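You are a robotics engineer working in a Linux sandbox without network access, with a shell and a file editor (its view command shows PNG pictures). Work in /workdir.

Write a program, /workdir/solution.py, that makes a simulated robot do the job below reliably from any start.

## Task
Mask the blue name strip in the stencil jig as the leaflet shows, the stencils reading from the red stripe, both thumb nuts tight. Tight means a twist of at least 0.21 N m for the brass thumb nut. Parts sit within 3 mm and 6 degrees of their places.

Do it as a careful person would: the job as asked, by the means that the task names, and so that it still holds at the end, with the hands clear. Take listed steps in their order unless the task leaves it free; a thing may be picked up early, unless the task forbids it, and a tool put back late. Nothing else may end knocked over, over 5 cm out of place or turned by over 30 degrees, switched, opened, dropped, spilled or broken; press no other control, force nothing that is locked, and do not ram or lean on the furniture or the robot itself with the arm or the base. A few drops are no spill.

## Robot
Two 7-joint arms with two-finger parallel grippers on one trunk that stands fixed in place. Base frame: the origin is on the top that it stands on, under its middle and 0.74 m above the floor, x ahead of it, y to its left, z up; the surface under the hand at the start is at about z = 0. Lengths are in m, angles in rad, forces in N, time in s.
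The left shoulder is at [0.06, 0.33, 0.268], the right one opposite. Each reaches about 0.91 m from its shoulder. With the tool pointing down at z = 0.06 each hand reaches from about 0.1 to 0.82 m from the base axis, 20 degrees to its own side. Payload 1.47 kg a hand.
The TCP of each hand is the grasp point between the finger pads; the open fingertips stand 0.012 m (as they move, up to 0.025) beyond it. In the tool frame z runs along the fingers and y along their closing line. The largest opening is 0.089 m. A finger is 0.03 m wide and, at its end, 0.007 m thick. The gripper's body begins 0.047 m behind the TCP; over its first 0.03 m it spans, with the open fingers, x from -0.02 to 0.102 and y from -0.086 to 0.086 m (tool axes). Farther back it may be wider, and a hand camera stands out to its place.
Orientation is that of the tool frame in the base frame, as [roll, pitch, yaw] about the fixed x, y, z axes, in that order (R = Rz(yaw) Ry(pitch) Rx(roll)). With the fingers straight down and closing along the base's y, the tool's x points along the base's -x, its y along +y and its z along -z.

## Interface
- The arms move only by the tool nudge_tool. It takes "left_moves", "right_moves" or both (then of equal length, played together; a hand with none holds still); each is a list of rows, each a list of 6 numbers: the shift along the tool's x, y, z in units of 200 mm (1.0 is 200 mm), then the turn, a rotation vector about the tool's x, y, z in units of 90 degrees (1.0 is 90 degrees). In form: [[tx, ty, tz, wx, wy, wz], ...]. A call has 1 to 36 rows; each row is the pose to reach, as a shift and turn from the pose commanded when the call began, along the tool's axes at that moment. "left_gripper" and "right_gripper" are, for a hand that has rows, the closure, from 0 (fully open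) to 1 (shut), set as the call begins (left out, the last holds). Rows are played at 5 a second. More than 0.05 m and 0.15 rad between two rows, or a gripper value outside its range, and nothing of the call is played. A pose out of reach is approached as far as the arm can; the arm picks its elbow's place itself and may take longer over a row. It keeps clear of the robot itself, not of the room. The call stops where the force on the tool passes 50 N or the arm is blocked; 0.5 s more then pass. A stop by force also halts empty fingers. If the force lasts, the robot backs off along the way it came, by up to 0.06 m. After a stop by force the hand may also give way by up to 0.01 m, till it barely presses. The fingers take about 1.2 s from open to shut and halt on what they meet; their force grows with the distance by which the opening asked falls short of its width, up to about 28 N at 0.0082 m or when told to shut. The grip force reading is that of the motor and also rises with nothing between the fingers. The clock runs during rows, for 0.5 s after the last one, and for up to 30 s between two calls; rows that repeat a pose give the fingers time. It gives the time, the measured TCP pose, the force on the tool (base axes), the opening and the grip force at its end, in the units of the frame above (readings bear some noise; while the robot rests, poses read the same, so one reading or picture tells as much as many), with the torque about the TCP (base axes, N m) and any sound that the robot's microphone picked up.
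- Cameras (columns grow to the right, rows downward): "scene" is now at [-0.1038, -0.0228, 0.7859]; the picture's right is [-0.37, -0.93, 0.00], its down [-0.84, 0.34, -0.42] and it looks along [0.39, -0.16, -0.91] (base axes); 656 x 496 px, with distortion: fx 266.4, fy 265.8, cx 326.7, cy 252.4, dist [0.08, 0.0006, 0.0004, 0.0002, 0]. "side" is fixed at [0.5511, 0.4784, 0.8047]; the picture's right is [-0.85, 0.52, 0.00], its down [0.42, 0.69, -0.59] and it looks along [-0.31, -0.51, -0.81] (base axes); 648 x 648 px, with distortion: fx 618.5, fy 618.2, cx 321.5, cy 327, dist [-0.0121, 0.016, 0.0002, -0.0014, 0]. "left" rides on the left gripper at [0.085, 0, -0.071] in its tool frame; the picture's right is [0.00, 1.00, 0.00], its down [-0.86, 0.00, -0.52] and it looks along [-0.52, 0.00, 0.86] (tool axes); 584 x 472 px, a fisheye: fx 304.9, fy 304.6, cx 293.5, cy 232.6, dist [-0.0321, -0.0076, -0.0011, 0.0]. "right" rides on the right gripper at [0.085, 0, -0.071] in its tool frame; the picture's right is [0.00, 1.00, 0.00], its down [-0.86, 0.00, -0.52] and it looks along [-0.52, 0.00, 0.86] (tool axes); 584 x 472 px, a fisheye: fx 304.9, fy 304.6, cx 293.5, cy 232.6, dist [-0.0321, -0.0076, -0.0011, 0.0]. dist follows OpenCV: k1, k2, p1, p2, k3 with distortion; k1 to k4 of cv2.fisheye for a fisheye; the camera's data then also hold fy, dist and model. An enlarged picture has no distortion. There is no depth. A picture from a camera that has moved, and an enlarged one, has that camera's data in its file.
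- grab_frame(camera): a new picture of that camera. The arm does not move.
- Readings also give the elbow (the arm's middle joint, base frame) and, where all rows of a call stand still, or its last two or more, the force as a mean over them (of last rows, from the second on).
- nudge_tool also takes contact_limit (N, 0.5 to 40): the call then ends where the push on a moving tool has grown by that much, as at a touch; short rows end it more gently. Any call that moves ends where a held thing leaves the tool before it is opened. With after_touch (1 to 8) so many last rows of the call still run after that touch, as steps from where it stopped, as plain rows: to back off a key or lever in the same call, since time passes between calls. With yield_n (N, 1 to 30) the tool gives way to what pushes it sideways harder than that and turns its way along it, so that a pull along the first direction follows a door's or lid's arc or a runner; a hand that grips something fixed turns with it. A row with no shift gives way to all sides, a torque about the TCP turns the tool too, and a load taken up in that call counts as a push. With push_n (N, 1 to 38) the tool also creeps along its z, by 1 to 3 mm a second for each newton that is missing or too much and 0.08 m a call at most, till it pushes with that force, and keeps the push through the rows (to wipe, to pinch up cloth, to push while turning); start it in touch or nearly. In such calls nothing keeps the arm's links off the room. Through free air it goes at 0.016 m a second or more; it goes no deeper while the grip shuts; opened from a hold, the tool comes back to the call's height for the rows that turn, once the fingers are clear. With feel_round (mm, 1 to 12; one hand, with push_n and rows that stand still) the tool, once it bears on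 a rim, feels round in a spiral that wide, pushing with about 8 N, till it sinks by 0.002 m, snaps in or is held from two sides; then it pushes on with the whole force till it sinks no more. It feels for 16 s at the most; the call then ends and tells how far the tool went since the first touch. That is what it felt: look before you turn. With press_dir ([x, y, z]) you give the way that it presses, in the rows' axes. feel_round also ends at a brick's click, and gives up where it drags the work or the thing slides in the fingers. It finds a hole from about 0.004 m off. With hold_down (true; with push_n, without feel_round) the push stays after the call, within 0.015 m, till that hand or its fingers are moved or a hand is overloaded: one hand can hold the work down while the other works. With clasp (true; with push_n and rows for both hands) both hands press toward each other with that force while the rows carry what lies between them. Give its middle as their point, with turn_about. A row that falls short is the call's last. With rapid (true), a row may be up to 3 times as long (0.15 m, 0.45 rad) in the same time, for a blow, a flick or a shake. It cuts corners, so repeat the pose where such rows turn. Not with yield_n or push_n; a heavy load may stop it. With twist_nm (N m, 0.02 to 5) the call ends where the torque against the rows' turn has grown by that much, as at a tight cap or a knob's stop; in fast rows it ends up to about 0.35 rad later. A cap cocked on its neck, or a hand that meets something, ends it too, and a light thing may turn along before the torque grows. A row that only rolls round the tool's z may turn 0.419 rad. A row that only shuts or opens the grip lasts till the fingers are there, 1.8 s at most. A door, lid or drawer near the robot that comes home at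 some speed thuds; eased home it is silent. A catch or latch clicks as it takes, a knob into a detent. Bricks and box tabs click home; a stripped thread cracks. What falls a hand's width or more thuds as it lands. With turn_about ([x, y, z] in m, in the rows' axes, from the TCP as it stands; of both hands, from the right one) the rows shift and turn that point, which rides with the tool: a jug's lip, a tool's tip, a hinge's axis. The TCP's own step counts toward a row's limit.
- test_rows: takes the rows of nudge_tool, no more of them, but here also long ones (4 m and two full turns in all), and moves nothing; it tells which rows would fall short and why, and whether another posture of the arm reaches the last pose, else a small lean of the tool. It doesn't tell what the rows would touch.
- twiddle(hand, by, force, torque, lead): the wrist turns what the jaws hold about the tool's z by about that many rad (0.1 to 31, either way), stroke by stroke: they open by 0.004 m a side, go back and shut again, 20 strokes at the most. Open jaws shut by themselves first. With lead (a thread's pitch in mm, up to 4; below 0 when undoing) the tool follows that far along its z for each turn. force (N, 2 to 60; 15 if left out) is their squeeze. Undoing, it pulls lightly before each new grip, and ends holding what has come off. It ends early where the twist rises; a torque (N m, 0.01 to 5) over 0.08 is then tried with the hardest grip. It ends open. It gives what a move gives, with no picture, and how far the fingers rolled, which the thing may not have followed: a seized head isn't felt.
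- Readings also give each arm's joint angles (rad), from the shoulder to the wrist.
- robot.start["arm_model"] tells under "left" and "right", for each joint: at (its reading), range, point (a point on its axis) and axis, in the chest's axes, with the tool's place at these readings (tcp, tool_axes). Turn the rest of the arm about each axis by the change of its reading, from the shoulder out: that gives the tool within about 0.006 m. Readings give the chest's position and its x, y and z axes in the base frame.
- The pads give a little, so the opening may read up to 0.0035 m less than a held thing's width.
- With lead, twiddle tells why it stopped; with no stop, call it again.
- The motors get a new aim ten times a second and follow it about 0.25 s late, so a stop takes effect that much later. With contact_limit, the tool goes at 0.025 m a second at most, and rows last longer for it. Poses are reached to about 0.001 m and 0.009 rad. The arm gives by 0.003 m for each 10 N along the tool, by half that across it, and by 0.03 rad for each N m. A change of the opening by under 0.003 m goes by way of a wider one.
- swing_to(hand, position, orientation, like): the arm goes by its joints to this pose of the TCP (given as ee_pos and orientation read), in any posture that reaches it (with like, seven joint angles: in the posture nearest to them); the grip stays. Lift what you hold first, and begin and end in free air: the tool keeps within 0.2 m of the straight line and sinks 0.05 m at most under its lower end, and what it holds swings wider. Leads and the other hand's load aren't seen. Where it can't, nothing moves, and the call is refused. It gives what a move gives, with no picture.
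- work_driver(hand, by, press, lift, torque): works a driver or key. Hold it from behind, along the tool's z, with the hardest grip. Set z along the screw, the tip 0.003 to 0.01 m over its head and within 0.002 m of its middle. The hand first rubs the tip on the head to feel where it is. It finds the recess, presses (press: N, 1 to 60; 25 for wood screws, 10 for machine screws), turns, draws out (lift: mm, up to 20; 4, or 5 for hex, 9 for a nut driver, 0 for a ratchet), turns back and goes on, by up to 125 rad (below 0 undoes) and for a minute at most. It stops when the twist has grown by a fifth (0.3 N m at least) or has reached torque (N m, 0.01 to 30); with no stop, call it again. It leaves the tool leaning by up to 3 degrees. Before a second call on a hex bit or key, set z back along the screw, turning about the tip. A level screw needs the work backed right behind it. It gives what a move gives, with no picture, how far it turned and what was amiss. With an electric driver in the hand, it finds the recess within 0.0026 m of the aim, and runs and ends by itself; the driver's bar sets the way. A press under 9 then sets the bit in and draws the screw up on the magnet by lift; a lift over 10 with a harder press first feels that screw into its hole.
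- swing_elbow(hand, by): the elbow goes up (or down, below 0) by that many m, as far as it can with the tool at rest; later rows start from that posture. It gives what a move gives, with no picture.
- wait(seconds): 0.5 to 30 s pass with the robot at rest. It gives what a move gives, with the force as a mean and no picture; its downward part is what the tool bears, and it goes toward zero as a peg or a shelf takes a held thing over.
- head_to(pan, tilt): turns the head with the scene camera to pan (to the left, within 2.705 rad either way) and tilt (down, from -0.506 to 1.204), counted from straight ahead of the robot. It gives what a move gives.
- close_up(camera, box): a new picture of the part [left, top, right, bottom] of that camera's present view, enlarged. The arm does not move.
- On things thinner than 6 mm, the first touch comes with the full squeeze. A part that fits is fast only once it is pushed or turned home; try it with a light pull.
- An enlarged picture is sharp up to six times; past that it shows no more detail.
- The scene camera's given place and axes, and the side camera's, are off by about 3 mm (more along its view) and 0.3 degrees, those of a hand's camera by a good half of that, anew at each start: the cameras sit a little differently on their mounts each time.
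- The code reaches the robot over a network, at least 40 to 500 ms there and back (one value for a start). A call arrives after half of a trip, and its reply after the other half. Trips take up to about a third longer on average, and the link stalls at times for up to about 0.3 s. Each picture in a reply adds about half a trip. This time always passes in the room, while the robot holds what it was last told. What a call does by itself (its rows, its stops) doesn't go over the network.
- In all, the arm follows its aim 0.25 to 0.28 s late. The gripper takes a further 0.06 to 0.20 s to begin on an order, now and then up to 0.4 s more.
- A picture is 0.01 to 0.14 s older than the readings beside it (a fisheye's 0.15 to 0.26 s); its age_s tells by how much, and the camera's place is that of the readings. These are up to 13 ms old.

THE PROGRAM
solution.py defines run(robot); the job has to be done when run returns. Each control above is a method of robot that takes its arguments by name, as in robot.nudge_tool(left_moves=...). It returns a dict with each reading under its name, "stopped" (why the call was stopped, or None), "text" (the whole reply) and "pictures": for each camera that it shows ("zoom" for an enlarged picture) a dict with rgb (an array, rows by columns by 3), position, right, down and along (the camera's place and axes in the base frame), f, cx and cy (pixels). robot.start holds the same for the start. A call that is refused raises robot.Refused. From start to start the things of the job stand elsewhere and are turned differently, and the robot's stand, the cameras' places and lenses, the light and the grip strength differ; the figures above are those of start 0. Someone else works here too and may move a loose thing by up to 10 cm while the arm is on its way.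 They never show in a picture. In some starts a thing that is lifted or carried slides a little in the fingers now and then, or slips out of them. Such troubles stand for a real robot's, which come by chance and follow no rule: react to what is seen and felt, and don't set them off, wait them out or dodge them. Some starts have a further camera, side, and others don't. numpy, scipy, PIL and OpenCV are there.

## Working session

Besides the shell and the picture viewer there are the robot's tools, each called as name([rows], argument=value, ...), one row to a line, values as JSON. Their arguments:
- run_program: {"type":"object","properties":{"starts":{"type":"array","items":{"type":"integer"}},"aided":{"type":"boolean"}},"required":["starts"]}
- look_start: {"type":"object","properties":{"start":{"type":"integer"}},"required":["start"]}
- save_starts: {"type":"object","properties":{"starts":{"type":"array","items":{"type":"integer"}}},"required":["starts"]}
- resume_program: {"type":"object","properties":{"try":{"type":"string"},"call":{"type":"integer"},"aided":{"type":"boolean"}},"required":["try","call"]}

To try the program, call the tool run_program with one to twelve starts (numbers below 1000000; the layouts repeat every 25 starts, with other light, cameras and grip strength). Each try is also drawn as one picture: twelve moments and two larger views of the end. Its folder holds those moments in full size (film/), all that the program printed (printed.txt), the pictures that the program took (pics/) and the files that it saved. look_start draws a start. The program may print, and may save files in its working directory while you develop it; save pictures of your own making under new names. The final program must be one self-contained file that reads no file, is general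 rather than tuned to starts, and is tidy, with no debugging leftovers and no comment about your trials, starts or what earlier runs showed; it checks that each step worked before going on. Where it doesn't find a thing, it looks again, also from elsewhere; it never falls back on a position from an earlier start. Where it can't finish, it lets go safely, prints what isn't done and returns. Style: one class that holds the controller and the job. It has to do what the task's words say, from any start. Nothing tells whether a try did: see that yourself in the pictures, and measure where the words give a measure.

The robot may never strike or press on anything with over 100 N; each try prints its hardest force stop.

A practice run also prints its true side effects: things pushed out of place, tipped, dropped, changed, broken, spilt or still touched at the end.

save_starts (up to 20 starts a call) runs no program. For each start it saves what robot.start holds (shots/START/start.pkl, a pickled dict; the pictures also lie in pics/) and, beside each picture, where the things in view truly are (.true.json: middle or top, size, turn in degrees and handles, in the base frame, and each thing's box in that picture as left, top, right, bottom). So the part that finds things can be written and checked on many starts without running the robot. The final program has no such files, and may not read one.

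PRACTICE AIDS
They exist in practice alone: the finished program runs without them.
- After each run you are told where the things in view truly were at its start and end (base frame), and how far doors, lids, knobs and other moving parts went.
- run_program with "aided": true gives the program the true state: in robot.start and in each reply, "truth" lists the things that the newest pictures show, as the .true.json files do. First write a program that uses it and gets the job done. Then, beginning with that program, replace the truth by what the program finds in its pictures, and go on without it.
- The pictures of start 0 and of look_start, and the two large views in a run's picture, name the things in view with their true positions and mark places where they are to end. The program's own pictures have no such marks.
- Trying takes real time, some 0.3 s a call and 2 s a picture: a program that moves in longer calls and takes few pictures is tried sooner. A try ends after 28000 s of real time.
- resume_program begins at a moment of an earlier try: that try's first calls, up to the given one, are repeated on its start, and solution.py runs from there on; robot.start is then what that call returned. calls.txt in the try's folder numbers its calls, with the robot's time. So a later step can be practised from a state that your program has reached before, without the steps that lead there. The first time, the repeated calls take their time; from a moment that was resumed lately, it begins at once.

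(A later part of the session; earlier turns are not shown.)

```bash
cd /workdir; cat src/f_find.py src/g_plan.py
```

```text
    # ------------------------------------------------------------------ finding things

    def chart(self, view, kind, middle, reach, cell):
        """A level map round a place that tells, from 0 to 1, how far each cell stands out in a kind's colour.

        The frame has no colour of its own: its map tells how smooth the picture is.
        """
        line = np.arange(-reach, reach, cell)
        points = middle + np.dstack([*np.meshgrid(line, line), np.zeros((len(line), len(line)))])
        seen, colours = self.in_sight(view, points), self.colours(view, self.project(view, points))
        eye = self.eye(view)[:3, 3]
        if self.jig is not None:
            centre, (x, y, z), lean = ROOM[2]
            leaflet = self.solids([(self.rectangle(-x, x, -y, y), -z, z)])
            seen &= ~self.blocked(leaflet, self.jig @ self.pose(centre, (lean, 0, 0)), points, eye)
            seen &= (np.abs(self.apply(np.linalg.inv(self.jig), points)[..., :2] - (0, -0.05)) < (0.68, 0.42)).all(2)
        for arm in self.arms.values():
            column = self.solids([(self.polygon(0, 0.068, 10), -0.1, 0.02), (self.polygon(0, 0.05, 6), 0, 0.32)])
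            seen[seen] = ~self.blocked(column, self.pose(arm["foot"]), points[seen], eye)
        if kind == "frame":
            steps = cv2.morphologyEx(np.log(colours + 10), cv2.MORPH_GRADIENT, np.ones((3, 3), np.uint8))
            values = np.where(seen, np.exp(-steps.max(2) / 0.2), 0.6)
        else:
            cue = self.cue(kind, colours)
            usual = np.median(cue[seen]) if seen.any() else 0
            cue = np.where(seen, np.maximum(cue, usual - 0.2) if kind in SMALL else cue, usual).astype(np.float32)
            cue = cv2.morphologyEx(cue, cv2.MORPH_TOPHAT, np.ones((int(0.031 / cell) * 2 + 1,) * 2, np.uint8))
            values = np.clip(1.25 * cue - 0.25, 0, 1) * seen
        return {"points": points, "cell": cell, "eye": eye, "values": values.astype(np.float32)}

    def shadow(self, chart, kind, pose):
        """The cells of a chart that a thing covers, as the chart's camera sees it."""
        mask, corner, eye = np.zeros(chart["values"].shape, np.uint8), chart["points"][0, 0], chart["eye"]
        for body in self.models[kind]["bodies"]:
            sight = self.apply(pose, body) - eye
            cells = (eye + sight * (corner[2] - eye[2]) / np.minimum(sight[:, 2:], -0.01) - corner) / chart["cell"]
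            cv2.fillConvexPoly(mask, cv2.convexHull((16 * cells[:, :2]).astype(np.int32)), 1, shift=4)
        return mask

    def stamp(self, chart, kind, pose):
        """Weights that set the cells under a thing against those just round it."""
        covered = self.shadow(chart, kind, pose)
        inside = cv2.erode(covered, cv2.getStructuringElement(cv2.MORPH_CROSS, (3, 3)))
        border = cv2.dilate(covered, cv2.getStructuringElement(cv2.MORPH_ELLIPSE, (7, 7))) - covered
        if kind == "frame":
            inside, border = cv2.erode(inside, np.ones((3, 3), np.uint8)), covered - inside
        return (inside / max(inside.sum(), 1) - border / max(border.sum(), 1)).astype(np.float32)

    def search(self, chart, kind, poses):
        """Slides a thing over a chart in each of these poses; gives (score, pose) for each one's best place."""
        found = []
        for pose in poses:
            stamp = self.stamp(chart, kind, pose)
            x, y, width, height = cv2.boundingRect((stamp != 0).astype(np.uint8))
            scores = cv2.matchTemplate(chart["values"], stamp[y:y + height, x:x + width], cv2.TM_CCORR)
            _, score, _, (column, row) = cv2.minMaxLoc(scores)
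            found.append((score, self.pose(chart["cell"] * np.array([column - x, row - y, 0])) @ pose))
        return sorted(found, key=lambda match: -match[0])

    def find_stripe(self, views):
        """The jig's rough pose from its red stripe, which faces the robot, and the score of that match."""
        middle = np.array([0.35, -0.2, 0.021])
        charts = [self.chart(view, "stripe", middle, 0.7, 0.003) for view in views]
        chart = {**charts[0], "values": np.max([chart["values"] for chart in charts], 0)}
        score, jig = self.search(chart, "stripe", [self.pose(middle * (1, 1, 0), (0, 0, -yaw))
                                                   for yaw in np.arange(90) * np.pi / 90])[0]
        return jig, score

    def adjust(self, views):
        """Fits the jig's place, and how the hand cameras sit on their mounts, to views of the empty jig."""
        first = self.jig
        spread = (0.01, 0.01, 1e-5, 1e-5, 1e-5, 0.03) + (0.0015, 0.0015, 0.003, 0.002, 0.002, 0.002) * 2
        stages = [("stripe", radius) for radius in (0.01, 0.01, 0.005, 0.003, 0.002)]
        for name, radius in stages + [("jig", radius) for radius in (0.002, 0.0015, 0.001, 0.001, 0.0005, 0.0005)]:
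            found = [self.edge_offsets(view, self.models[name], self.jig, radius, name == "stripe") for view in views]
            lever = np.vstack([np.hstack([self.leverage(self.jig, *edges[:2])] + [
                -self.leverage(self.eye(view), *edges[:2]) * (view["camera"] == hand) for hand in HANDS])
                for view, edges in zip(views, found)])
            strayed = np.concatenate([self.between(first, self.jig)]
                                     + [self.between(np.eye(4), self.mount[hand]) for hand in HANDS])
            edges = [np.concatenate(column) for column in zip(*found)]
            steps = self.solve(lever, edges, radius, spread, strayed).reshape(3, 2, 3)
            self.jig = self.jig @ self.pose(*steps[0])
            self.mount = {hand: self.mount[hand] @ self.pose(*step) for hand, step in zip(HANDS, steps[1:])}

    def corners(self, kind, pose, margin=0.0):
        return self.apply(pose, np.array(list(itertools.product((-1, 1), repeat=3))) * np.add(HALF[kind], margin))

    def floor(self, points):
        """The height of what lies under some points: the table, the board, the jig or what is seated in it."""
        inverse = np.linalg.inv(self.jig)
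        local = self.apply(inverse, points)[..., :2]
        bodies = [middle + np.outer((-1, 1), half) for middle, half, _ in (ROOM[1], ROOM[7])]
        bodies += [self.apply(inverse @ part["pose"], body) for part in self.seated
                   for body in self.models[part["kind"]]["bodies"]]
        return np.max([((local > body.min(0)[:2]) & (local < body.max(0)[:2])).all(-1) * body[:, 2].max()
                       for body in bodies], 0)

    def on_jig(self, part):
        return self.floor(part["pose"][:3, 3]) > BOARD_TOP + 0.001

    def read_glyph(self, view, part):
        """Names a stencil by its cut-out, and turns its frame so that the glyph stands upright in it."""
        readings = []
        for name, yaw in itertools.product(GLYPHS, (0, np.pi)):
            glyph, pose = self.models[name + " glyph"], part["pose"] @ self.pose(turn=(0, 0, yaw))
            pose = self.refine(view, glyph, pose, (0.0003,) * 3 + (0.01,) * 3, fine=(0.001,))
            readings.append((self.agreement(view, glyph, pose), name, pose))
        merit, name, pose = max(readings, key=lambda reading: reading[0])
        rival = max(other for other, other_name, _ in readings if other_name != name)
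        if merit < max(0.55, rival + 0.12):
            return part
        pose = self.refine(view, self.models[name], pose, LOOSE, fine=(0.001, 0.0005, 0.0005))
        return {**part, "name": name, "pose": pose}

    def afloat(self, kind, pose):
        """How far a part in this pose would hover over what lies under it."""
        points = self.apply(pose, np.vstack(self.models[kind]["bodies"]))
        return (points[:, 2] - self.floor(points if kind != "nut" else pose[:3, 3])).min()

    def landed(self, view, kind, pose):
        """A part's pose, moved along the line of sight till it rests on what lies under it."""
        sight = pose[:3, 3] - self.eye(view)[:3, 3]
        return self.pose(-self.afloat(kind, pose) * sight / sight[2]) @ pose

    def recognise(self, view, kinds, place, reach, guesses=()):
        """The part of one of these kinds that best explains a view round a place, or None."""
        long = kinds[0] not in SMALL
        charts = {kind: self.chart(view, kind, place, reach, 0.003 if long else 0.0012) for kind in kinds}
        yaws = np.linspace(0, np.pi, 45 if long else 18, endpoint=False)
        matches = [(*self.search(charts[kind], kind, [self.pose(place, (0, 0, yaw)) @ self.pose(turn=(*tilt, 0))
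                                                      for yaw in yaws])[0], kind)
                   for kind in kinds for tilt in ATTITUDES[kind]]
        matches = sorted(matches, key=lambda match: -match[0])
        starts = [(pose, kind) for score, pose, kind in matches[:10] if score > max(0.2, matches[0][0] - 0.2)]
        starts = [(pose, kind, LOOSE) for pose, kind in starts + [(pose, kinds[0]) for pose in guesses]]
        # A long part's distance is hard to tell, so it is also tried lying flat on what is under it.
        starts += [(self.landed(view, kind, self.pose(pose[:3, 3], (0, 0, np.arctan2(pose[1, 0], pose[0, 0])))),
                    kind, LEVEL) for pose, kind, _ in starts if long and pose[2, 2] > 0.99]
        parts = []
        for pose, kind, spread in starts:
            pose = self.refine(view, self.models[kind], pose, spread, *RADII[kind])
            edges = self.agreement(view, self.models[kind], pose)
            area = np.vdot(self.stamp(charts[kind], kind, pose), charts[kind]["values"])
            gap = self.afloat(kind, pose)
            if kind == "nut" and abs(gap) < 0.08 * np.linalg.norm(pose[:3, 3] - self.eye(view)[:3, 3]):
                # A nut's rim is too soft to tell its distance by; what it lies on tells that.
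                pose, gap = self.landed(view, kind, pose), 0
            merit = edges + 0.7 * area - (50 if long else 10) * min(abs(gap), 0.004 if long else 0.01)
            merit -= 0.04 * min(1.0, 2 * np.arccos(pose[2, 2] * 0.9999))
            parts.append({"kind": kind, "name": None if kind == "stencil" else kind, "pose": pose, "edges": edges,
                          "area": area, "merit": merit})
        part = max(parts, key=lambda part: part["merit"], default=None)
        if part is None or part["edges"] < 0.55 or part["area"] < 0.15:
            return None
        if part["kind"] == "nut":
            return self.note_stud(part)
        return self.read_glyph(view, part) if part["kind"] == "stencil" else part

    def note_stud(self, nut):
        """Marks a nut that stands on a stud; it may be screwed on, and is taken to be halfway down the thread."""
        for x in (-STUD_X, STUD_X):
            place = self.apply(self.jig, (x, 0, SEAT_Z["nut"] + THREAD_LENGTH / 2))
            offset = nut["pose"][:3, 3] - place
            if np.hypot(*offset[:2]) < 0.009 and abs(offset[2]) < 0.02 and nut["pose"][2, 2] > 0.93:
                return {**nut, "pose": self.pose(place), "on stud": True}
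        return {**nut, "on stud": False}

    def inspect(self, hand, part):
        """Takes a close look at a part from where the hand is, and notes what it shows; false if it isn't there."""
        kind, pose = part["kind"], part["pose"]
        view = self.zoom(hand, self.corners(kind, pose, 0.018))
        found = self.recognise(view, (kind,), pose[:3, 3], HALF[kind][0] + 0.045, [pose])
        part.update(found or {})
        return found is not None

    def scan(self, hand, known, enough):
        """Adds to the known parts those that a hand's camera shows well enough; returns the spots left in doubt."""
        view = self.photo(hand)
        middle = np.array([*self.eye(view)[:2, 3], 0.018])
        for kind in {"strip", "frame"} - {part["kind"] for part in known}:
            part = self.recognise(view, (kind,), middle, 0.5)
            if part is not None and self.inspect(hand, part):
                known.append(part)
        chart = self.chart(view, "nut", middle, 0.45, 0.003)
        on_jig = self.floor(chart["points"]) > BOARD_TOP + 0.001
        yellow = np.where(on_jig, self.chart(view, "stencil", middle, 0.45, 0.003)["values"], chart["values"])
        doubtful = []
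        for _ in range(14):
            for part in known:
                if part["kind"] in SMALL:
                    yellow[cv2.dilate(self.shadow(chart, part["kind"], part["pose"]), np.ones((5, 5))) > 0] = 0
            _, peak, _, (column, row) = cv2.minMaxLoc(cv2.GaussianBlur(yellow, (0, 0), 3))
            if peak < 0.16:
                break
            cv2.circle(yellow, (column, row), 8, 0, -1)
            spot = chart["points"][row, column]
            height = self.floor(spot) + 0.012 + 0.012 * on_jig[row, column]
            spot = chart["eye"] + (spot - chart["eye"]) * (chart["eye"][2] - height) / (chart["eye"][2] - spot[2])
            close = self.zoom(hand, self.corners("nut", self.pose(spot), (0.04, 0.04, 0)))
            part = self.recognise(close, SMALL, spot, 0.07)
            if part is None or part["edges"] + part["area"] < enough:
                doubtful.append(spot)
            elif all(np.linalg.norm(part["pose"][:3, 3] - other["pose"][:3, 3]) > 0.02
                     for other in known if other["kind"] in SMALL):
                known.append(part)
        return doubtful

    def survey(self, likely=()):
        """Finds the parts that aren't known, looking from as many places as that takes."""
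        known, doubtful = self.seated + self.loose, []
        places = [(spot, 0.4) for spot in likely] + [(self.apply(self.jig, (x, y, 0)), 0.5) for x, y in LOOKOUTS]
        for _ in range(len(places) + 4):
            doubtful = [spot for spot in doubtful
                        if all(np.linalg.norm(spot - part["pose"][:3, 3]) > 0.04 for part in known)]
            missing = Counter(step[0] for step in STEPS) - Counter(part["kind"] for part in known)
            if not missing or not places + doubtful:
                break
            place, distance = places.pop(0) if places else (doubtful.pop(0), 0.22)
            hand = self.look_at(place, distance)
            doubtful += self.scan(hand, known, 1.4 if distance > 0.3 else 1.1) if hand else []
        self.loose = known[len(self.seated):]

    def find_jig(self):
        """Finds the jig roughly, in the first pictures or else by looking round with the arms out of the way."""
        views = [self.view(camera, picture) for camera, picture in self.robot.start["pictures"].items()]
        for pan in (-0.4, 0.4, -1.0, None):
            jig, score = self.find_stripe(views)
            hand = self.look_at(self.raised(jig, 0.09)[:3, 3], 0.38) if score > 0.25 else None
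            if hand is not None:
                jig, score = self.find_stripe([self.photo(hand)])
                if score > 0.65:
                    self.jig = jig
                    return True
            if pan is not None:
                for hand in HANDS:
                    self.make_way(hand)
                self.state = self.robot.head_to(pan=pan, tilt=1.1)
                views = [self.photo("scene")]
        return False

    def calibrate(self):
        """Measures the jig and the hand cameras by looking at the jig from three sides with each hand."""
        views, heading = [], np.arctan2(self.jig[1, 1], self.jig[0, 1])
        middle = self.apply(self.jig, (0, 0, 0.02))
        outline = self.apply(self.jig, self.models["jig"]["bodies"][1] * (1.05, 1.2, 1))
        for hand in sorted(HANDS, key=lambda hand: -self.tool(hand)[0, 3]):
            for yaws in ((0, 0.3, -0.3), (1.57, -1.57, 1.2, -1.2), (3.14, 2.8, -2.8, 2.5, -2.5, 2.1, -2.1)):
                if any(self.look_at(middle, distance, [hand], heading + np.array(yaws)) for distance in (0.32, 0.24)):
                    views.append(self.zoom(hand, outline))
        if len(views) < 2:
            return False
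        self.adjust(views)
        return np.median([self.agreement(view, self.models["jig"], self.jig) for view in views]) > 0.55

    # ------------------------------------------------------------------ choosing a grip

    def grip(self, across, toward, tips, half_width):
        """A grip in the part's frame: the closing line, the fingers' direction and the fingertips' place."""
        axes = np.c_[np.cross(across, toward), across, toward]
        return {"tool": self.pose(tips - self.fingertip(2 * half_width) * toward, axes), "width": 2 * half_width}

    def square_grips(self, kind):
        """Grips from straight above a part, with which it can be put into the jig, the deepest first."""
        half = HALF[kind]
        depths = {"strip": (0.008, 0.006), "stencil": (0.0095, 0.007), "frame": (0.0095, 0.0075, 0.0055),
                  "nut": (0.011, 0.008)}[kind]
        # A long part is taken off its middle, so that the hand's camera sees one of its ends.
        offset = {"strip": 0.02, "frame": 0.03}.get(kind, 0)
        options = [(0, depth, 0.5 * rank) for rank, depth in enumerate(depths)]
        if kind == "stencil":
            options += [(0.3, 0.007, 1.0), (-0.3, 0.007, 1.0)]
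        grips = []
        for slant, depth, cost in options:
            for yaw in np.arange(12) * np.pi / 6 if kind == "nut" else (0, np.pi):
                ahead = np.array([np.cos(yaw), np.sin(yaw), 0])
                grip = self.grip(np.cross(ahead, (0, 0, 1)), np.sin(slant) * ahead - (0, 0, np.cos(slant)),
                                 offset * ahead + (0, 0, half[2] - depth), half[1])
                grips.append({**grip, "cost": cost})
        return grips

    def slanted_grips(self, part):
        """Grips across any level axis of a part, from above or aslant, with which it can be moved or turned."""
        half, down = HALF[part["kind"]], -part["pose"][2, :3]
        axes = [(np.eye(3)[i], half[i]) for i in range(3) if half[i] < 0.041]
        if part["kind"] == "nut" and abs(down[2]) < 0.8:
            axes = [(np.cross(down, (0, 0, 1)) / np.hypot(*down[:2]), half[0])]
        elif part["kind"] == "nut":
            axes = [(np.array([np.cos(yaw), np.sin(yaw), 0]), half[0]) for yaw in np.arange(4) * np.pi / 4]
        elif part["kind"] == "stencil":
            axes = axes[:2]
        grips = []
        for axis, half_width in axes:
            if abs(axis @ down) > 0.65:
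                continue
            toward = down - axis * (axis @ down)
            toward /= np.linalg.norm(toward)
            # Across its narrow way only the plate of a stencil can be gripped.
            middle = np.array([0, 0, 0.005 if part["kind"] == "stencil" and axis[0] else 0])
            for slant, side, (rank, depth) in itertools.product(
                    (0, 0.3, -0.3, 0.6, -0.6, 0.9, -0.9), (1, -1), enumerate((0.004, 0.0, -0.004))):
                way = Rotation.from_rotvec(slant * axis).apply(toward)
                grip = self.grip(side * axis, way, middle + depth * way, half_width)
                grips.append({**grip, "cost": abs(slant) + 0.5 * rank + 0.6 * axis[0] * (part["kind"] == "stencil")})
        return grips

    def takeable(self, part, grips):
        """Those grips with which a hand gets round the part where it lies, each with hand, opening and posture."""
        boxes, result = self.obstacles([part]), []
        retreat = RETREAT[part["kind"]]
        for width in {grip["width"] for grip in grips}:
            left = [grip for grip in grips if grip["width"] == width]
            for penalty, opening in ((0, min(width + 0.018, OPENING)), (0.6, min(width + 0.008, OPENING))):
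                balls = np.vstack([self.gripper_balls(opening), self.gripper_balls(width)])
                tools = np.array([part["pose"] @ grip["tool"] for grip in left]).reshape(-1, 4, 4)
                fits = self.tool_gaps(tools, balls, boxes) > 0.001 if left else np.zeros(0, bool)
                for hand in HANDS if fits.any() else ():
                    joints, cost = self.free_postures(hand, tools[fits], balls, boxes)
                    above, reached = self.converge(hand, tools[fits] @ self.pose((0, 0, -retreat)), joints)
                    for share in (0.3, 0.65, 1):
                        reached &= self.clearance(hand, joints + share * (above - joints), balls, boxes, PARKED) > 0.001
                    cost = cost + penalty + self.effort(hand, above)
                    result += [{**grip, "hand": hand, "opening": opening, "above": q, "cost": grip["cost"] + c}
                               for grip, q, c, good in zip(itertools.compress(left, fits), above, cost, reached)
                               if good and np.isfinite(c)]
                left = list(itertools.compress(left, ~fits))
        return sorted(result, key=lambda grip: grip["cost"])

    def best_set_down(self, part, options):
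        """Of some (grip, pose of the part, extra cost) the cheapest that the grip's hand can reach, or None."""
        boxes, plans = self.obstacles([part]), []
        for hand, width in {(grip["hand"], grip["width"]) for grip, _, _ in options}:
            mine = [option for option in options if (option[0]["hand"], option[0]["width"]) == (hand, width)]
            tools = np.array([goal @ grip["tool"] for grip, goal, _ in mine])
            balls = self.gripper_balls(min(width + 0.01, OPENING))
            joints, cost = self.free_postures(hand, tools, balls, boxes)
            plans += [{**grip, "goal": goal, "there": q, "cost": grip["cost"] + extra + c}
                      for (grip, goal, extra), q, c in zip(mine, joints, cost) if np.isfinite(c)]
        return min(plans, key=lambda plan: plan["cost"], default=None)

    def plan_direct(self, part, seats):
        """A grip with which one hand takes the part and puts it on one of its seats, or None."""
        if part["pose"][2, 2] < 0.8 or part["name"] is None:
            return None
        grips = self.takeable(part, self.square_grips(part["kind"]))
        return self.best_set_down(part, [({**grip, "direct": True}, seat, 0) for grip in grips[:16] for seat in seats])

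    def free_spots(self, part, seats):
        """Open places on the board from which a hand can bring the part to its seat, the nearest first."""
        spots = [(x, y, BOARD_TOP) for x in np.linspace(-0.3, 0.3, 13) for y in (-0.12, -0.06, 0, 0.06, 0.11)]
        spots = self.apply(self.jig, spots)
        boxes = self.obstacles([part])
        room = self.gaps(spots[:, None], 0, (boxes[0][len(POLE) + 2:], boxes[1][len(POLE) + 2:]))
        spots, room = spots[room > 0.044], room[room > 0.044]
        grip, usable = self.square_grips(part["kind"])[0], np.zeros(len(spots), bool)
        balls = self.gripper_balls(grip["width"])
        for hand in HANDS if len(spots) else ():
            if self.free_postures(hand, [seat @ grip["tool"] for seat in seats], PALM, boxes)[1].min() < 3:
                tools = [self.pointing_down(spot + (0, 0, 0.05), yaw) for spot in spots for yaw in (1.57, -1.57)]
                usable |= self.free_postures(hand, tools, balls, boxes)[1].reshape(-1, 2).min(1) < 0.8
        order = np.argsort(np.linalg.norm(spots - part["pose"][:3, 3], axis=1) - 8 * np.minimum(room, 0.08))
        return spots[order][usable[order]]

    def plan_detour(self, part, seats):
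        """A grip with which the part is brought to an open place, and turned upright or toward that, or None."""
        up = part["pose"][2, :3]
        tilt = np.arccos(np.clip(up[2], -1, 1))
        hinge = np.cross(up, (0, 0, 1)) if tilt < 2.8 else np.array([0, 1.0, 0])
        hinge = hinge / (np.linalg.norm(hinge) + 1e-9)
        settles = {"stencil": 0.4, "nut": 0.6, "strip": 0.85, "frame": 0.85}[part["kind"]]
        leans = [0] if tilt < 0.6 else [0, settles / 2, settles] if tilt < 2 else [1.3, -1.3, 1.6, -1.6]
        grips = self.takeable(part, self.slanted_grips(part))
        spots = self.free_spots(part, seats)
        boxes, options = self.obstacles([part]), []
        for grip, lean in itertools.product(grips, leans):
            turned = self.pose(turn=lean * hinge)
            tool = turned @ grip["tool"]
            fingers = self.gripper_balls(grip["width"])
            drop = (self.apply(tool, fingers[:, :3])[:, 2] - fingers[:, 3]).min() - 0.002
            height = np.abs(turned[2, :3]) @ HALF[part["kind"]]
            if tool[2, 2] < -0.5 and -drop < height + 0.006:
                cost = 1.5 * abs(lean) + 2 * (1 + tool[2, 2]) + 100 * max(0, -drop - height)
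                options.append((grip["cost"] + cost, grip, self.raised(turned, max(height, -drop)), cost))
        options = sorted(options, key=lambda option: option[0])
        chosen = [option for hand in HANDS for option in [o for o in options if o[1]["hand"] == hand][:3]]
        for first in range(0, len(spots), 4):
            goals = [(grip, self.pose(spot, (0, 0, yaw)) @ turned, cost + 0.3 * abs(np.cos(yaw)))
                     for _, grip, turned, cost in chosen for spot in spots[first:first + 4]
                     for yaw in np.arange(8) * np.pi / 4]
            goals = [goal for goal in goals if self.tool_gaps(
                [self.raised(goal[1], 0.003)], self.part_balls(part["kind"], np.eye(4)), boxes)[0] > 0]
            plan = self.best_set_down(part, goals)
            if plan is not None:
                return {**plan, "direct": False}
        return None

    def seats(self, kind, name, x):
        """The poses in which a part is rightly placed at x along the jig."""
        turns = 4 if kind == "nut" else 2 if kind != "stencil" or name == "zero" else 1
        return [self.jig @ self.pose((x, 0, SEAT_Z[kind]), (0, 0, 2 * np.pi * i / turns)) for i in range(turns)]
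```

```bash
cd /workdir; cat src/h_job.py
```

```text
    # ------------------------------------------------------------------ handling a part

    def holding(self, hand):
        part = self.held[hand]
        return part is not None and abs(self.state[hand + "_grip_width"] - part["width"] + 0.001) < 0.004

    def measure_held(self, hand):
        """Fits the pose of the part in the fingers, where it may have slid; false if it can't be seen there."""
        part = self.held[hand]
        kind, model = part["kind"], self.models[part["name"] or part["kind"]]
        view = self.zoom(hand, self.corners(kind, self.tool(hand) @ part["in_hand"], 0.012))
        tool = view["given"] @ np.linalg.inv(self.pose(CAMERA_PLACE, CAMERA_AXES))
        fits = []
        for shift, turn in SLIDES:
            start = tool @ self.pose(shift, (0, turn, 0)) @ part["in_hand"]
            pose = self.refine(view, model, start, IN_FINGERS[kind], *RADII[kind], axes=tool[:3, :3])
            fits.append((self.agreement(view, model, pose) - 0.05 * any((*shift, turn)), pose))
            if fits[0][0] > 0.8:
                break
        merit, pose = max(fits, key=lambda fit: fit[0])
        self.dbg("held", hand, merit, len(fits), view, model, pose, part["in_hand"], np.linalg.inv(tool) @ pose)
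        if merit > 0.5:
            part["in_hand"] = np.linalg.inv(tool) @ pose
        return merit > 0.5

    def shows(self, hand, part, pose):
        """Whether a close picture bears out that a part lies in this pose."""
        model = self.models[part["name"] or part["kind"]]
        view = self.zoom(hand, self.corners(part["kind"], pose, 0.012))
        found = self.refine(view, model, pose, LEVEL, fine=FINE, axes=np.eye(3))
        error, edges = self.between(pose, found), self.agreement(view, model, found)
        self.dbg("shows", part, edges, error, found)
        return edges > 0.45 and np.linalg.norm(error[:3]) < 0.003 and (part["kind"] == "nut" or abs(error[5]) < 0.08)

    def carry_to(self, hand, pose, stride=0.025, **options):
        """Moves the held part along a straight line to a pose."""
        return self.glide(hand, pose @ np.linalg.inv(self.held[hand]["in_hand"]), stride, **options)

    def grasp(self, part, plan):
        """From over a part: goes down, sees that it is still there and grips it."""
        hand, tool = plan["hand"], part["pose"] @ plan["tool"]
        above, near = tool @ self.pose((0, 0, -0.08)), tool @ self.pose((0, 0, -0.04))
        self.set_opening(hand, plan["opening"])
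        if self.glide(hand, above) and self.glide(hand, near, 0.01, contact_limit=8):
            if part.get("on stud") or self.shows(hand, part, part["pose"]):
                self.glide(hand, tool, 0.004, contact_limit=6)
        if np.linalg.norm(self.tool(hand)[:3, 3] - tool[:3, 3]) < 0.004:
            self.set_opening(hand, 0)
            in_hand = self.centred(np.linalg.inv(self.tool(hand)) @ part["pose"], np.linalg.inv(plan["tool"]))
            self.held[hand] = {**part, "width": plan["width"], "in_hand": in_hand}
        if self.holding(hand):
            return True
        self.held[hand] = None
        self.setbacks.append((hand, tool))
        self.set_opening(hand, plan["opening"])
        self.glide(hand, above)
        return False

    def lift(self, hand):
        """Lifts the gripped part clear of its neighbours, but lets go of one that holds fast."""
        start = self.aim[hand]
        if not self.glide(hand, self.raised(start, 0.012), 0.003, contact_limit=10) and self.holding(hand):
            self.setbacks.append((hand, start))
            self.glide(hand, start, 0.003, contact_limit=15)
            self.let_go(hand)
            return False
        self.dbg("lifted", self.state[hand + "_force"], self.state[hand + "_grip_force"])
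        self.glide(hand, self.raised(start, 0.085), 0.02)
        return self.holding(hand)

    def centred(self, found, planned):
        """A part's pose in the hand once the fingers have squared it up and drawn it to their middle."""
        slip = self.between(np.eye(4), found @ np.linalg.inv(planned)) * (1, 0, 1, 0, 1, 0)
        return self.pose(slip[:3], slip[3:]) @ planned

    def forget(self, part):
        self.loose = [other for other in self.loose if other is not part]

    def bring(self, plan):
        """Carries the held part to over its goal."""
        hand = plan["hand"]
        tool = self.raised(plan["goal"], 0.06) @ np.linalg.inv(self.held[hand]["in_hand"])
        joints, reached = self.converge(hand, tool[None], plan["there"][None])
        return reached[0] and self.travel(hand, joints[0]) and self.holding(hand)

    def height(self, hand, goal):
        """How high the held part is over a goal."""
        return (self.tool(hand) @ self.held[hand]["in_hand"])[2, 3] - goal[2, 3]

    def lower(self, hand, goal, force):
        """Lowers the held part till it touches; returns how high over the goal it then is."""
        if self.carry_to(hand, self.raised(goal, 0.024), 0.012, contact_limit=force + 4):
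            self.carry_to(hand, self.raised(goal, -0.005), 0.002, contact_limit=force)
        self.dbg("lowered", hand, self.height(hand, goal))
        return self.height(hand, goal)

    def let_go(self, hand):
        """Opens the fingers and draws the hand back; returns the part, in the pose where it was left."""
        part, self.held[hand] = self.held[hand], None
        part["pose"] = self.tool(hand) @ part["in_hand"]
        self.aim[hand] = self.tool(hand)
        self.set_opening(hand, min(part["width"] + 0.012, OPENING))
        self.glide(hand, self.aim[hand] @ self.pose((0, 0, -0.03)), 0.01)
        self.glide(hand, self.aim[hand] @ self.pose((0, 0, 0.03 - RETREAT[part["kind"]])), **{hand + "_gripper": 0.0})
        return part

    def set_aside(self, plan):
        """Puts the held part down on the plan's goal, and looks how it lies there."""
        hand = plan["hand"]
        if not self.bring(plan):
            return False
        self.measure_held(hand)
        self.lower(hand, plan["goal"], 5)
        part = self.let_go(hand)
        if not self.inspect(hand, part):
            return False
        self.loose.append(part)
        return True

    def hover(self, hand, goal):
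        """Holds the part over a goal and measures it there."""
        return self.carry_to(hand, self.raised(goal, 0.035)) and self.holding(hand) and self.measure_held(hand)

    def insert(self, hand, seat):
        """Puts the held part into its seat, lifting it and trying again where it lands on something."""
        for tries, dither in enumerate(DITHERS):
            goal = seat @ self.pose((*dither, 0))
            if not self.hover(hand, goal):
                return False
            if self.lower(hand, goal, 8) < 0.002 + 0.0004 * tries and self.holding(hand):
                return self.shows(hand, self.let_go(hand), seat)
        return False

    def find_stud(self, hand, seat):
        """Sets the held nut on its stud, feeling for the thread where it lands on the stud's end."""
        for dither in DITHERS:
            goal = self.raised(seat, THREAD_LENGTH) @ self.pose((*dither, 0))
            if not self.hover(hand, goal) or abs(self.held[hand]["in_hand"][0, 2]) > 0.09:
                return False
            height = self.lower(hand, goal, 5)
            if abs(height) < 0.001 or not self.holding(hand):
                return self.holding(hand)
            if height > -0.003:
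                self.state = self.robot.nudge_tool(push_n=6, feel_round=5, **{hand + "_moves": [[0.0] * 6] * 2})
                self.aim[hand] = self.tool(hand)
                self.dbg("felt", hand, self.height(hand, goal))
                if "sank" in (self.state["stopped"] or "") and -0.004 < self.height(hand, goal) < 0.005:
                    return self.holding(hand)
        return False

    def wrench(self, hand):
        """Turns a nut on with the hardest grip, till the twist is ample or the fingers slip; returns the twist."""
        self.glide(hand, self.aim[hand] @ self.pose(turn=(0, 0, -1.0)))
        self.set_opening(hand, 0)
        twists = [0]
        while len(twists) < 18 and max(twists) < AMPLE_TWIST:
            self.nudge(hand, [self.aim[hand] @ self.pose(turn=(0, 0, 0.11))])
            twists.append(self.state[hand + "_ft_torque"][2])
        self.set_opening(hand, 0.045)
        self.dbg("wrench", twists)
        return max(twists)

    def tighten(self, hand, seat):
        """Runs the nut down its stud, draws it tight and lets go; tells whether it is tight on the frame."""
        twist = 0
        for _ in range(7):
            self.state = self.robot.twiddle(hand=hand, by=31, lead=THREAD_PITCH_MM, torque=0.15)
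            self.aim[hand] = self.tool(hand)
            self.dbg("twiddle", hand, self.height(hand, seat))
            if "twist" in (self.state["stopped"] or ""):
                twist = self.wrench(hand)
            elif self.state["stopped"]:
                break
            if twist > ENOUGH_TWIST:
                break
        down = self.height(hand, seat) < 0.6 * THREAD_LENGTH
        return (self.shows(hand, self.let_go(hand), seat) or down) and twist > ENOUGH_TWIST

    # ------------------------------------------------------------------ the job

    def choose(self, step):
        """The loose part to handle next and a plan for it: straight to its seat if that is easy, else by a detour."""
        kind, name, _ = step
        strays = sorted(filter(self.on_jig, self.loose), key=lambda part: -part["pose"][2, 3])
        parts = (strays[:1] or [part for part in self.loose if part["name"] == name]
                 or [part for part in self.loose if part["kind"] == kind and part["name"] is None])
        plans = [(part, self.plan_direct(part, self.seats(*step))) for part in parts
                 if part["name"] == name and len(strays) < 2]
        if all(plan is None or plan["cost"] > 3 for _, plan in plans):
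            plans += [(part, self.plan_detour(part, self.seats(*step))) for part in parts if not part.get("on stud")]
        return min([(part, plan) for part, plan in plans if plan is not None], default=(None, None),
                   key=lambda choice: choice[1]["cost"] + 2 * (not choice[1]["direct"]) - 2 * choice[0]["merit"])

    def reach_over(self, step):
        """Brings a hand over a part for this step and has a close look at it; returns the part and the plan."""
        looked = None
        for _ in range(6):
            part, plan = self.choose(step)
            if plan is None:
                break
            hand = plan["hand"]
            self.dbg("plan", part, plan)
            if part is looked and np.abs(plan["above"] - self.joints(hand)).max() < 0.3:
                return part, plan
            if not (self.make_way(hand) and self.travel(hand, plan["above"])):
                self.setbacks.append((hand, part["pose"] @ plan["tool"]))
            elif self.inspect(hand, part):
                self.dbg("seen", part)
                looked = part
            else:
                return part, None
        return None, None

    def deliver(self, part, plan):
        """Does with the gripped part what the plan says."""
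        hand, goal = plan["hand"], plan["goal"]
        if part.get("on stud"):
            return self.tighten(hand, goal)
        if not self.lift(hand):
            return False
        if not plan["direct"]:
            return self.set_aside(plan)
        if part["kind"] == "nut":
            return self.bring(plan) and self.find_stud(hand, goal) and self.tighten(hand, goal)
        return self.bring(plan) and self.insert(hand, goal)

    def attempt(self, step):
        """One try at a step of the leaflet; returns None if all went as planned, else where to look for the part."""
        part, plan = self.reach_over(step)
        if part is None:
            return []
        self.forget(part)
        if plan is None or not self.grasp(part, plan):
            return [part["pose"][:3, 3]]
        if not self.on_jig(part):
            self.home[part["name"]] = part["pose"]
        hand = plan["hand"]
        if self.deliver(part, plan):
            if plan["direct"]:
                self.seated.append({**part, "pose": plan["goal"], "step": step})
            return None
        if self.holding(hand):
            self.setbacks.append((hand, plan["goal"] @ plan["tool"]))
            if self.put_back(part, plan):
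                return None
        return [self.tool(hand)[:3, 3] * (1, 1, 0)]

    def put_back(self, part, plan):
        """Returns the held part to where it lay, or else sets it down right where the hand is."""
        hand = plan["hand"]
        self.glide(hand, self.raised(self.aim[hand], 0.03))
        homes = [self.home.get(part["name"], part["pose"]), part["pose"]]
        back = self.best_set_down(part, [(plan, home, 10 * rank) for rank, home in enumerate(homes)])
        if back is not None and self.set_aside(back):
            return True
        if self.holding(hand):
            self.glide(hand, self.raised(self.aim[hand], -self.aim[hand][2, 3]), 0.005, contact_limit=5)
            self.let_go(hand)
        return False

    def review(self):
        """Looks at the seated stencils again, and strikes off those that are not in their seats."""
        stencils = [part for part in self.seated if part["kind"] == "stencil"]
        for distance in (0.27, 0.2):
            hand = self.look_at(np.mean([part["pose"][:3, 3] for part in stencils], 0), distance) if stencils else None
            stencils = [part for part in stencils if hand is None or not self.shows(hand, part, part["pose"])]
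        self.seated = [part for part in self.seated if not any(part is other for other in stencils)]
        return [part["pose"][:3, 3] for part in stencils] or None

    def steps_left(self):
        return [step for step in STEPS if step not in [part["step"] for part in self.seated]]

    def assemble(self):
        """Works through the leaflet, and looks for the parts again after whatever goes amiss."""
        tries = Counter()
        self.survey()
        while self.steps_left() and tries[self.steps_left()[0]] < 10:
            step = self.steps_left()[0]
            tries[step] += 1
            covering = step[0] == "frame" or step[0] == "stencil" and tries[step] > 2
            lost = self.review() if covering and not any(map(self.on_jig, self.loose)) else None
            lost = lost or self.attempt(step)
            if lost is not None:
                self.held = {hand: None for hand in HANDS}
                if not lost or tries[step] % 3 == 0:
                    self.loose = []
                self.survey(lost)

    def run(self):
        if self.find_jig() and self.calibrate():
            self.assemble()
        for hand in HANDS:
            self.make_way(hand)
        for kind, name, _ in self.steps_left():
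            print(f"Not done: the {name} is not in its place.")
```

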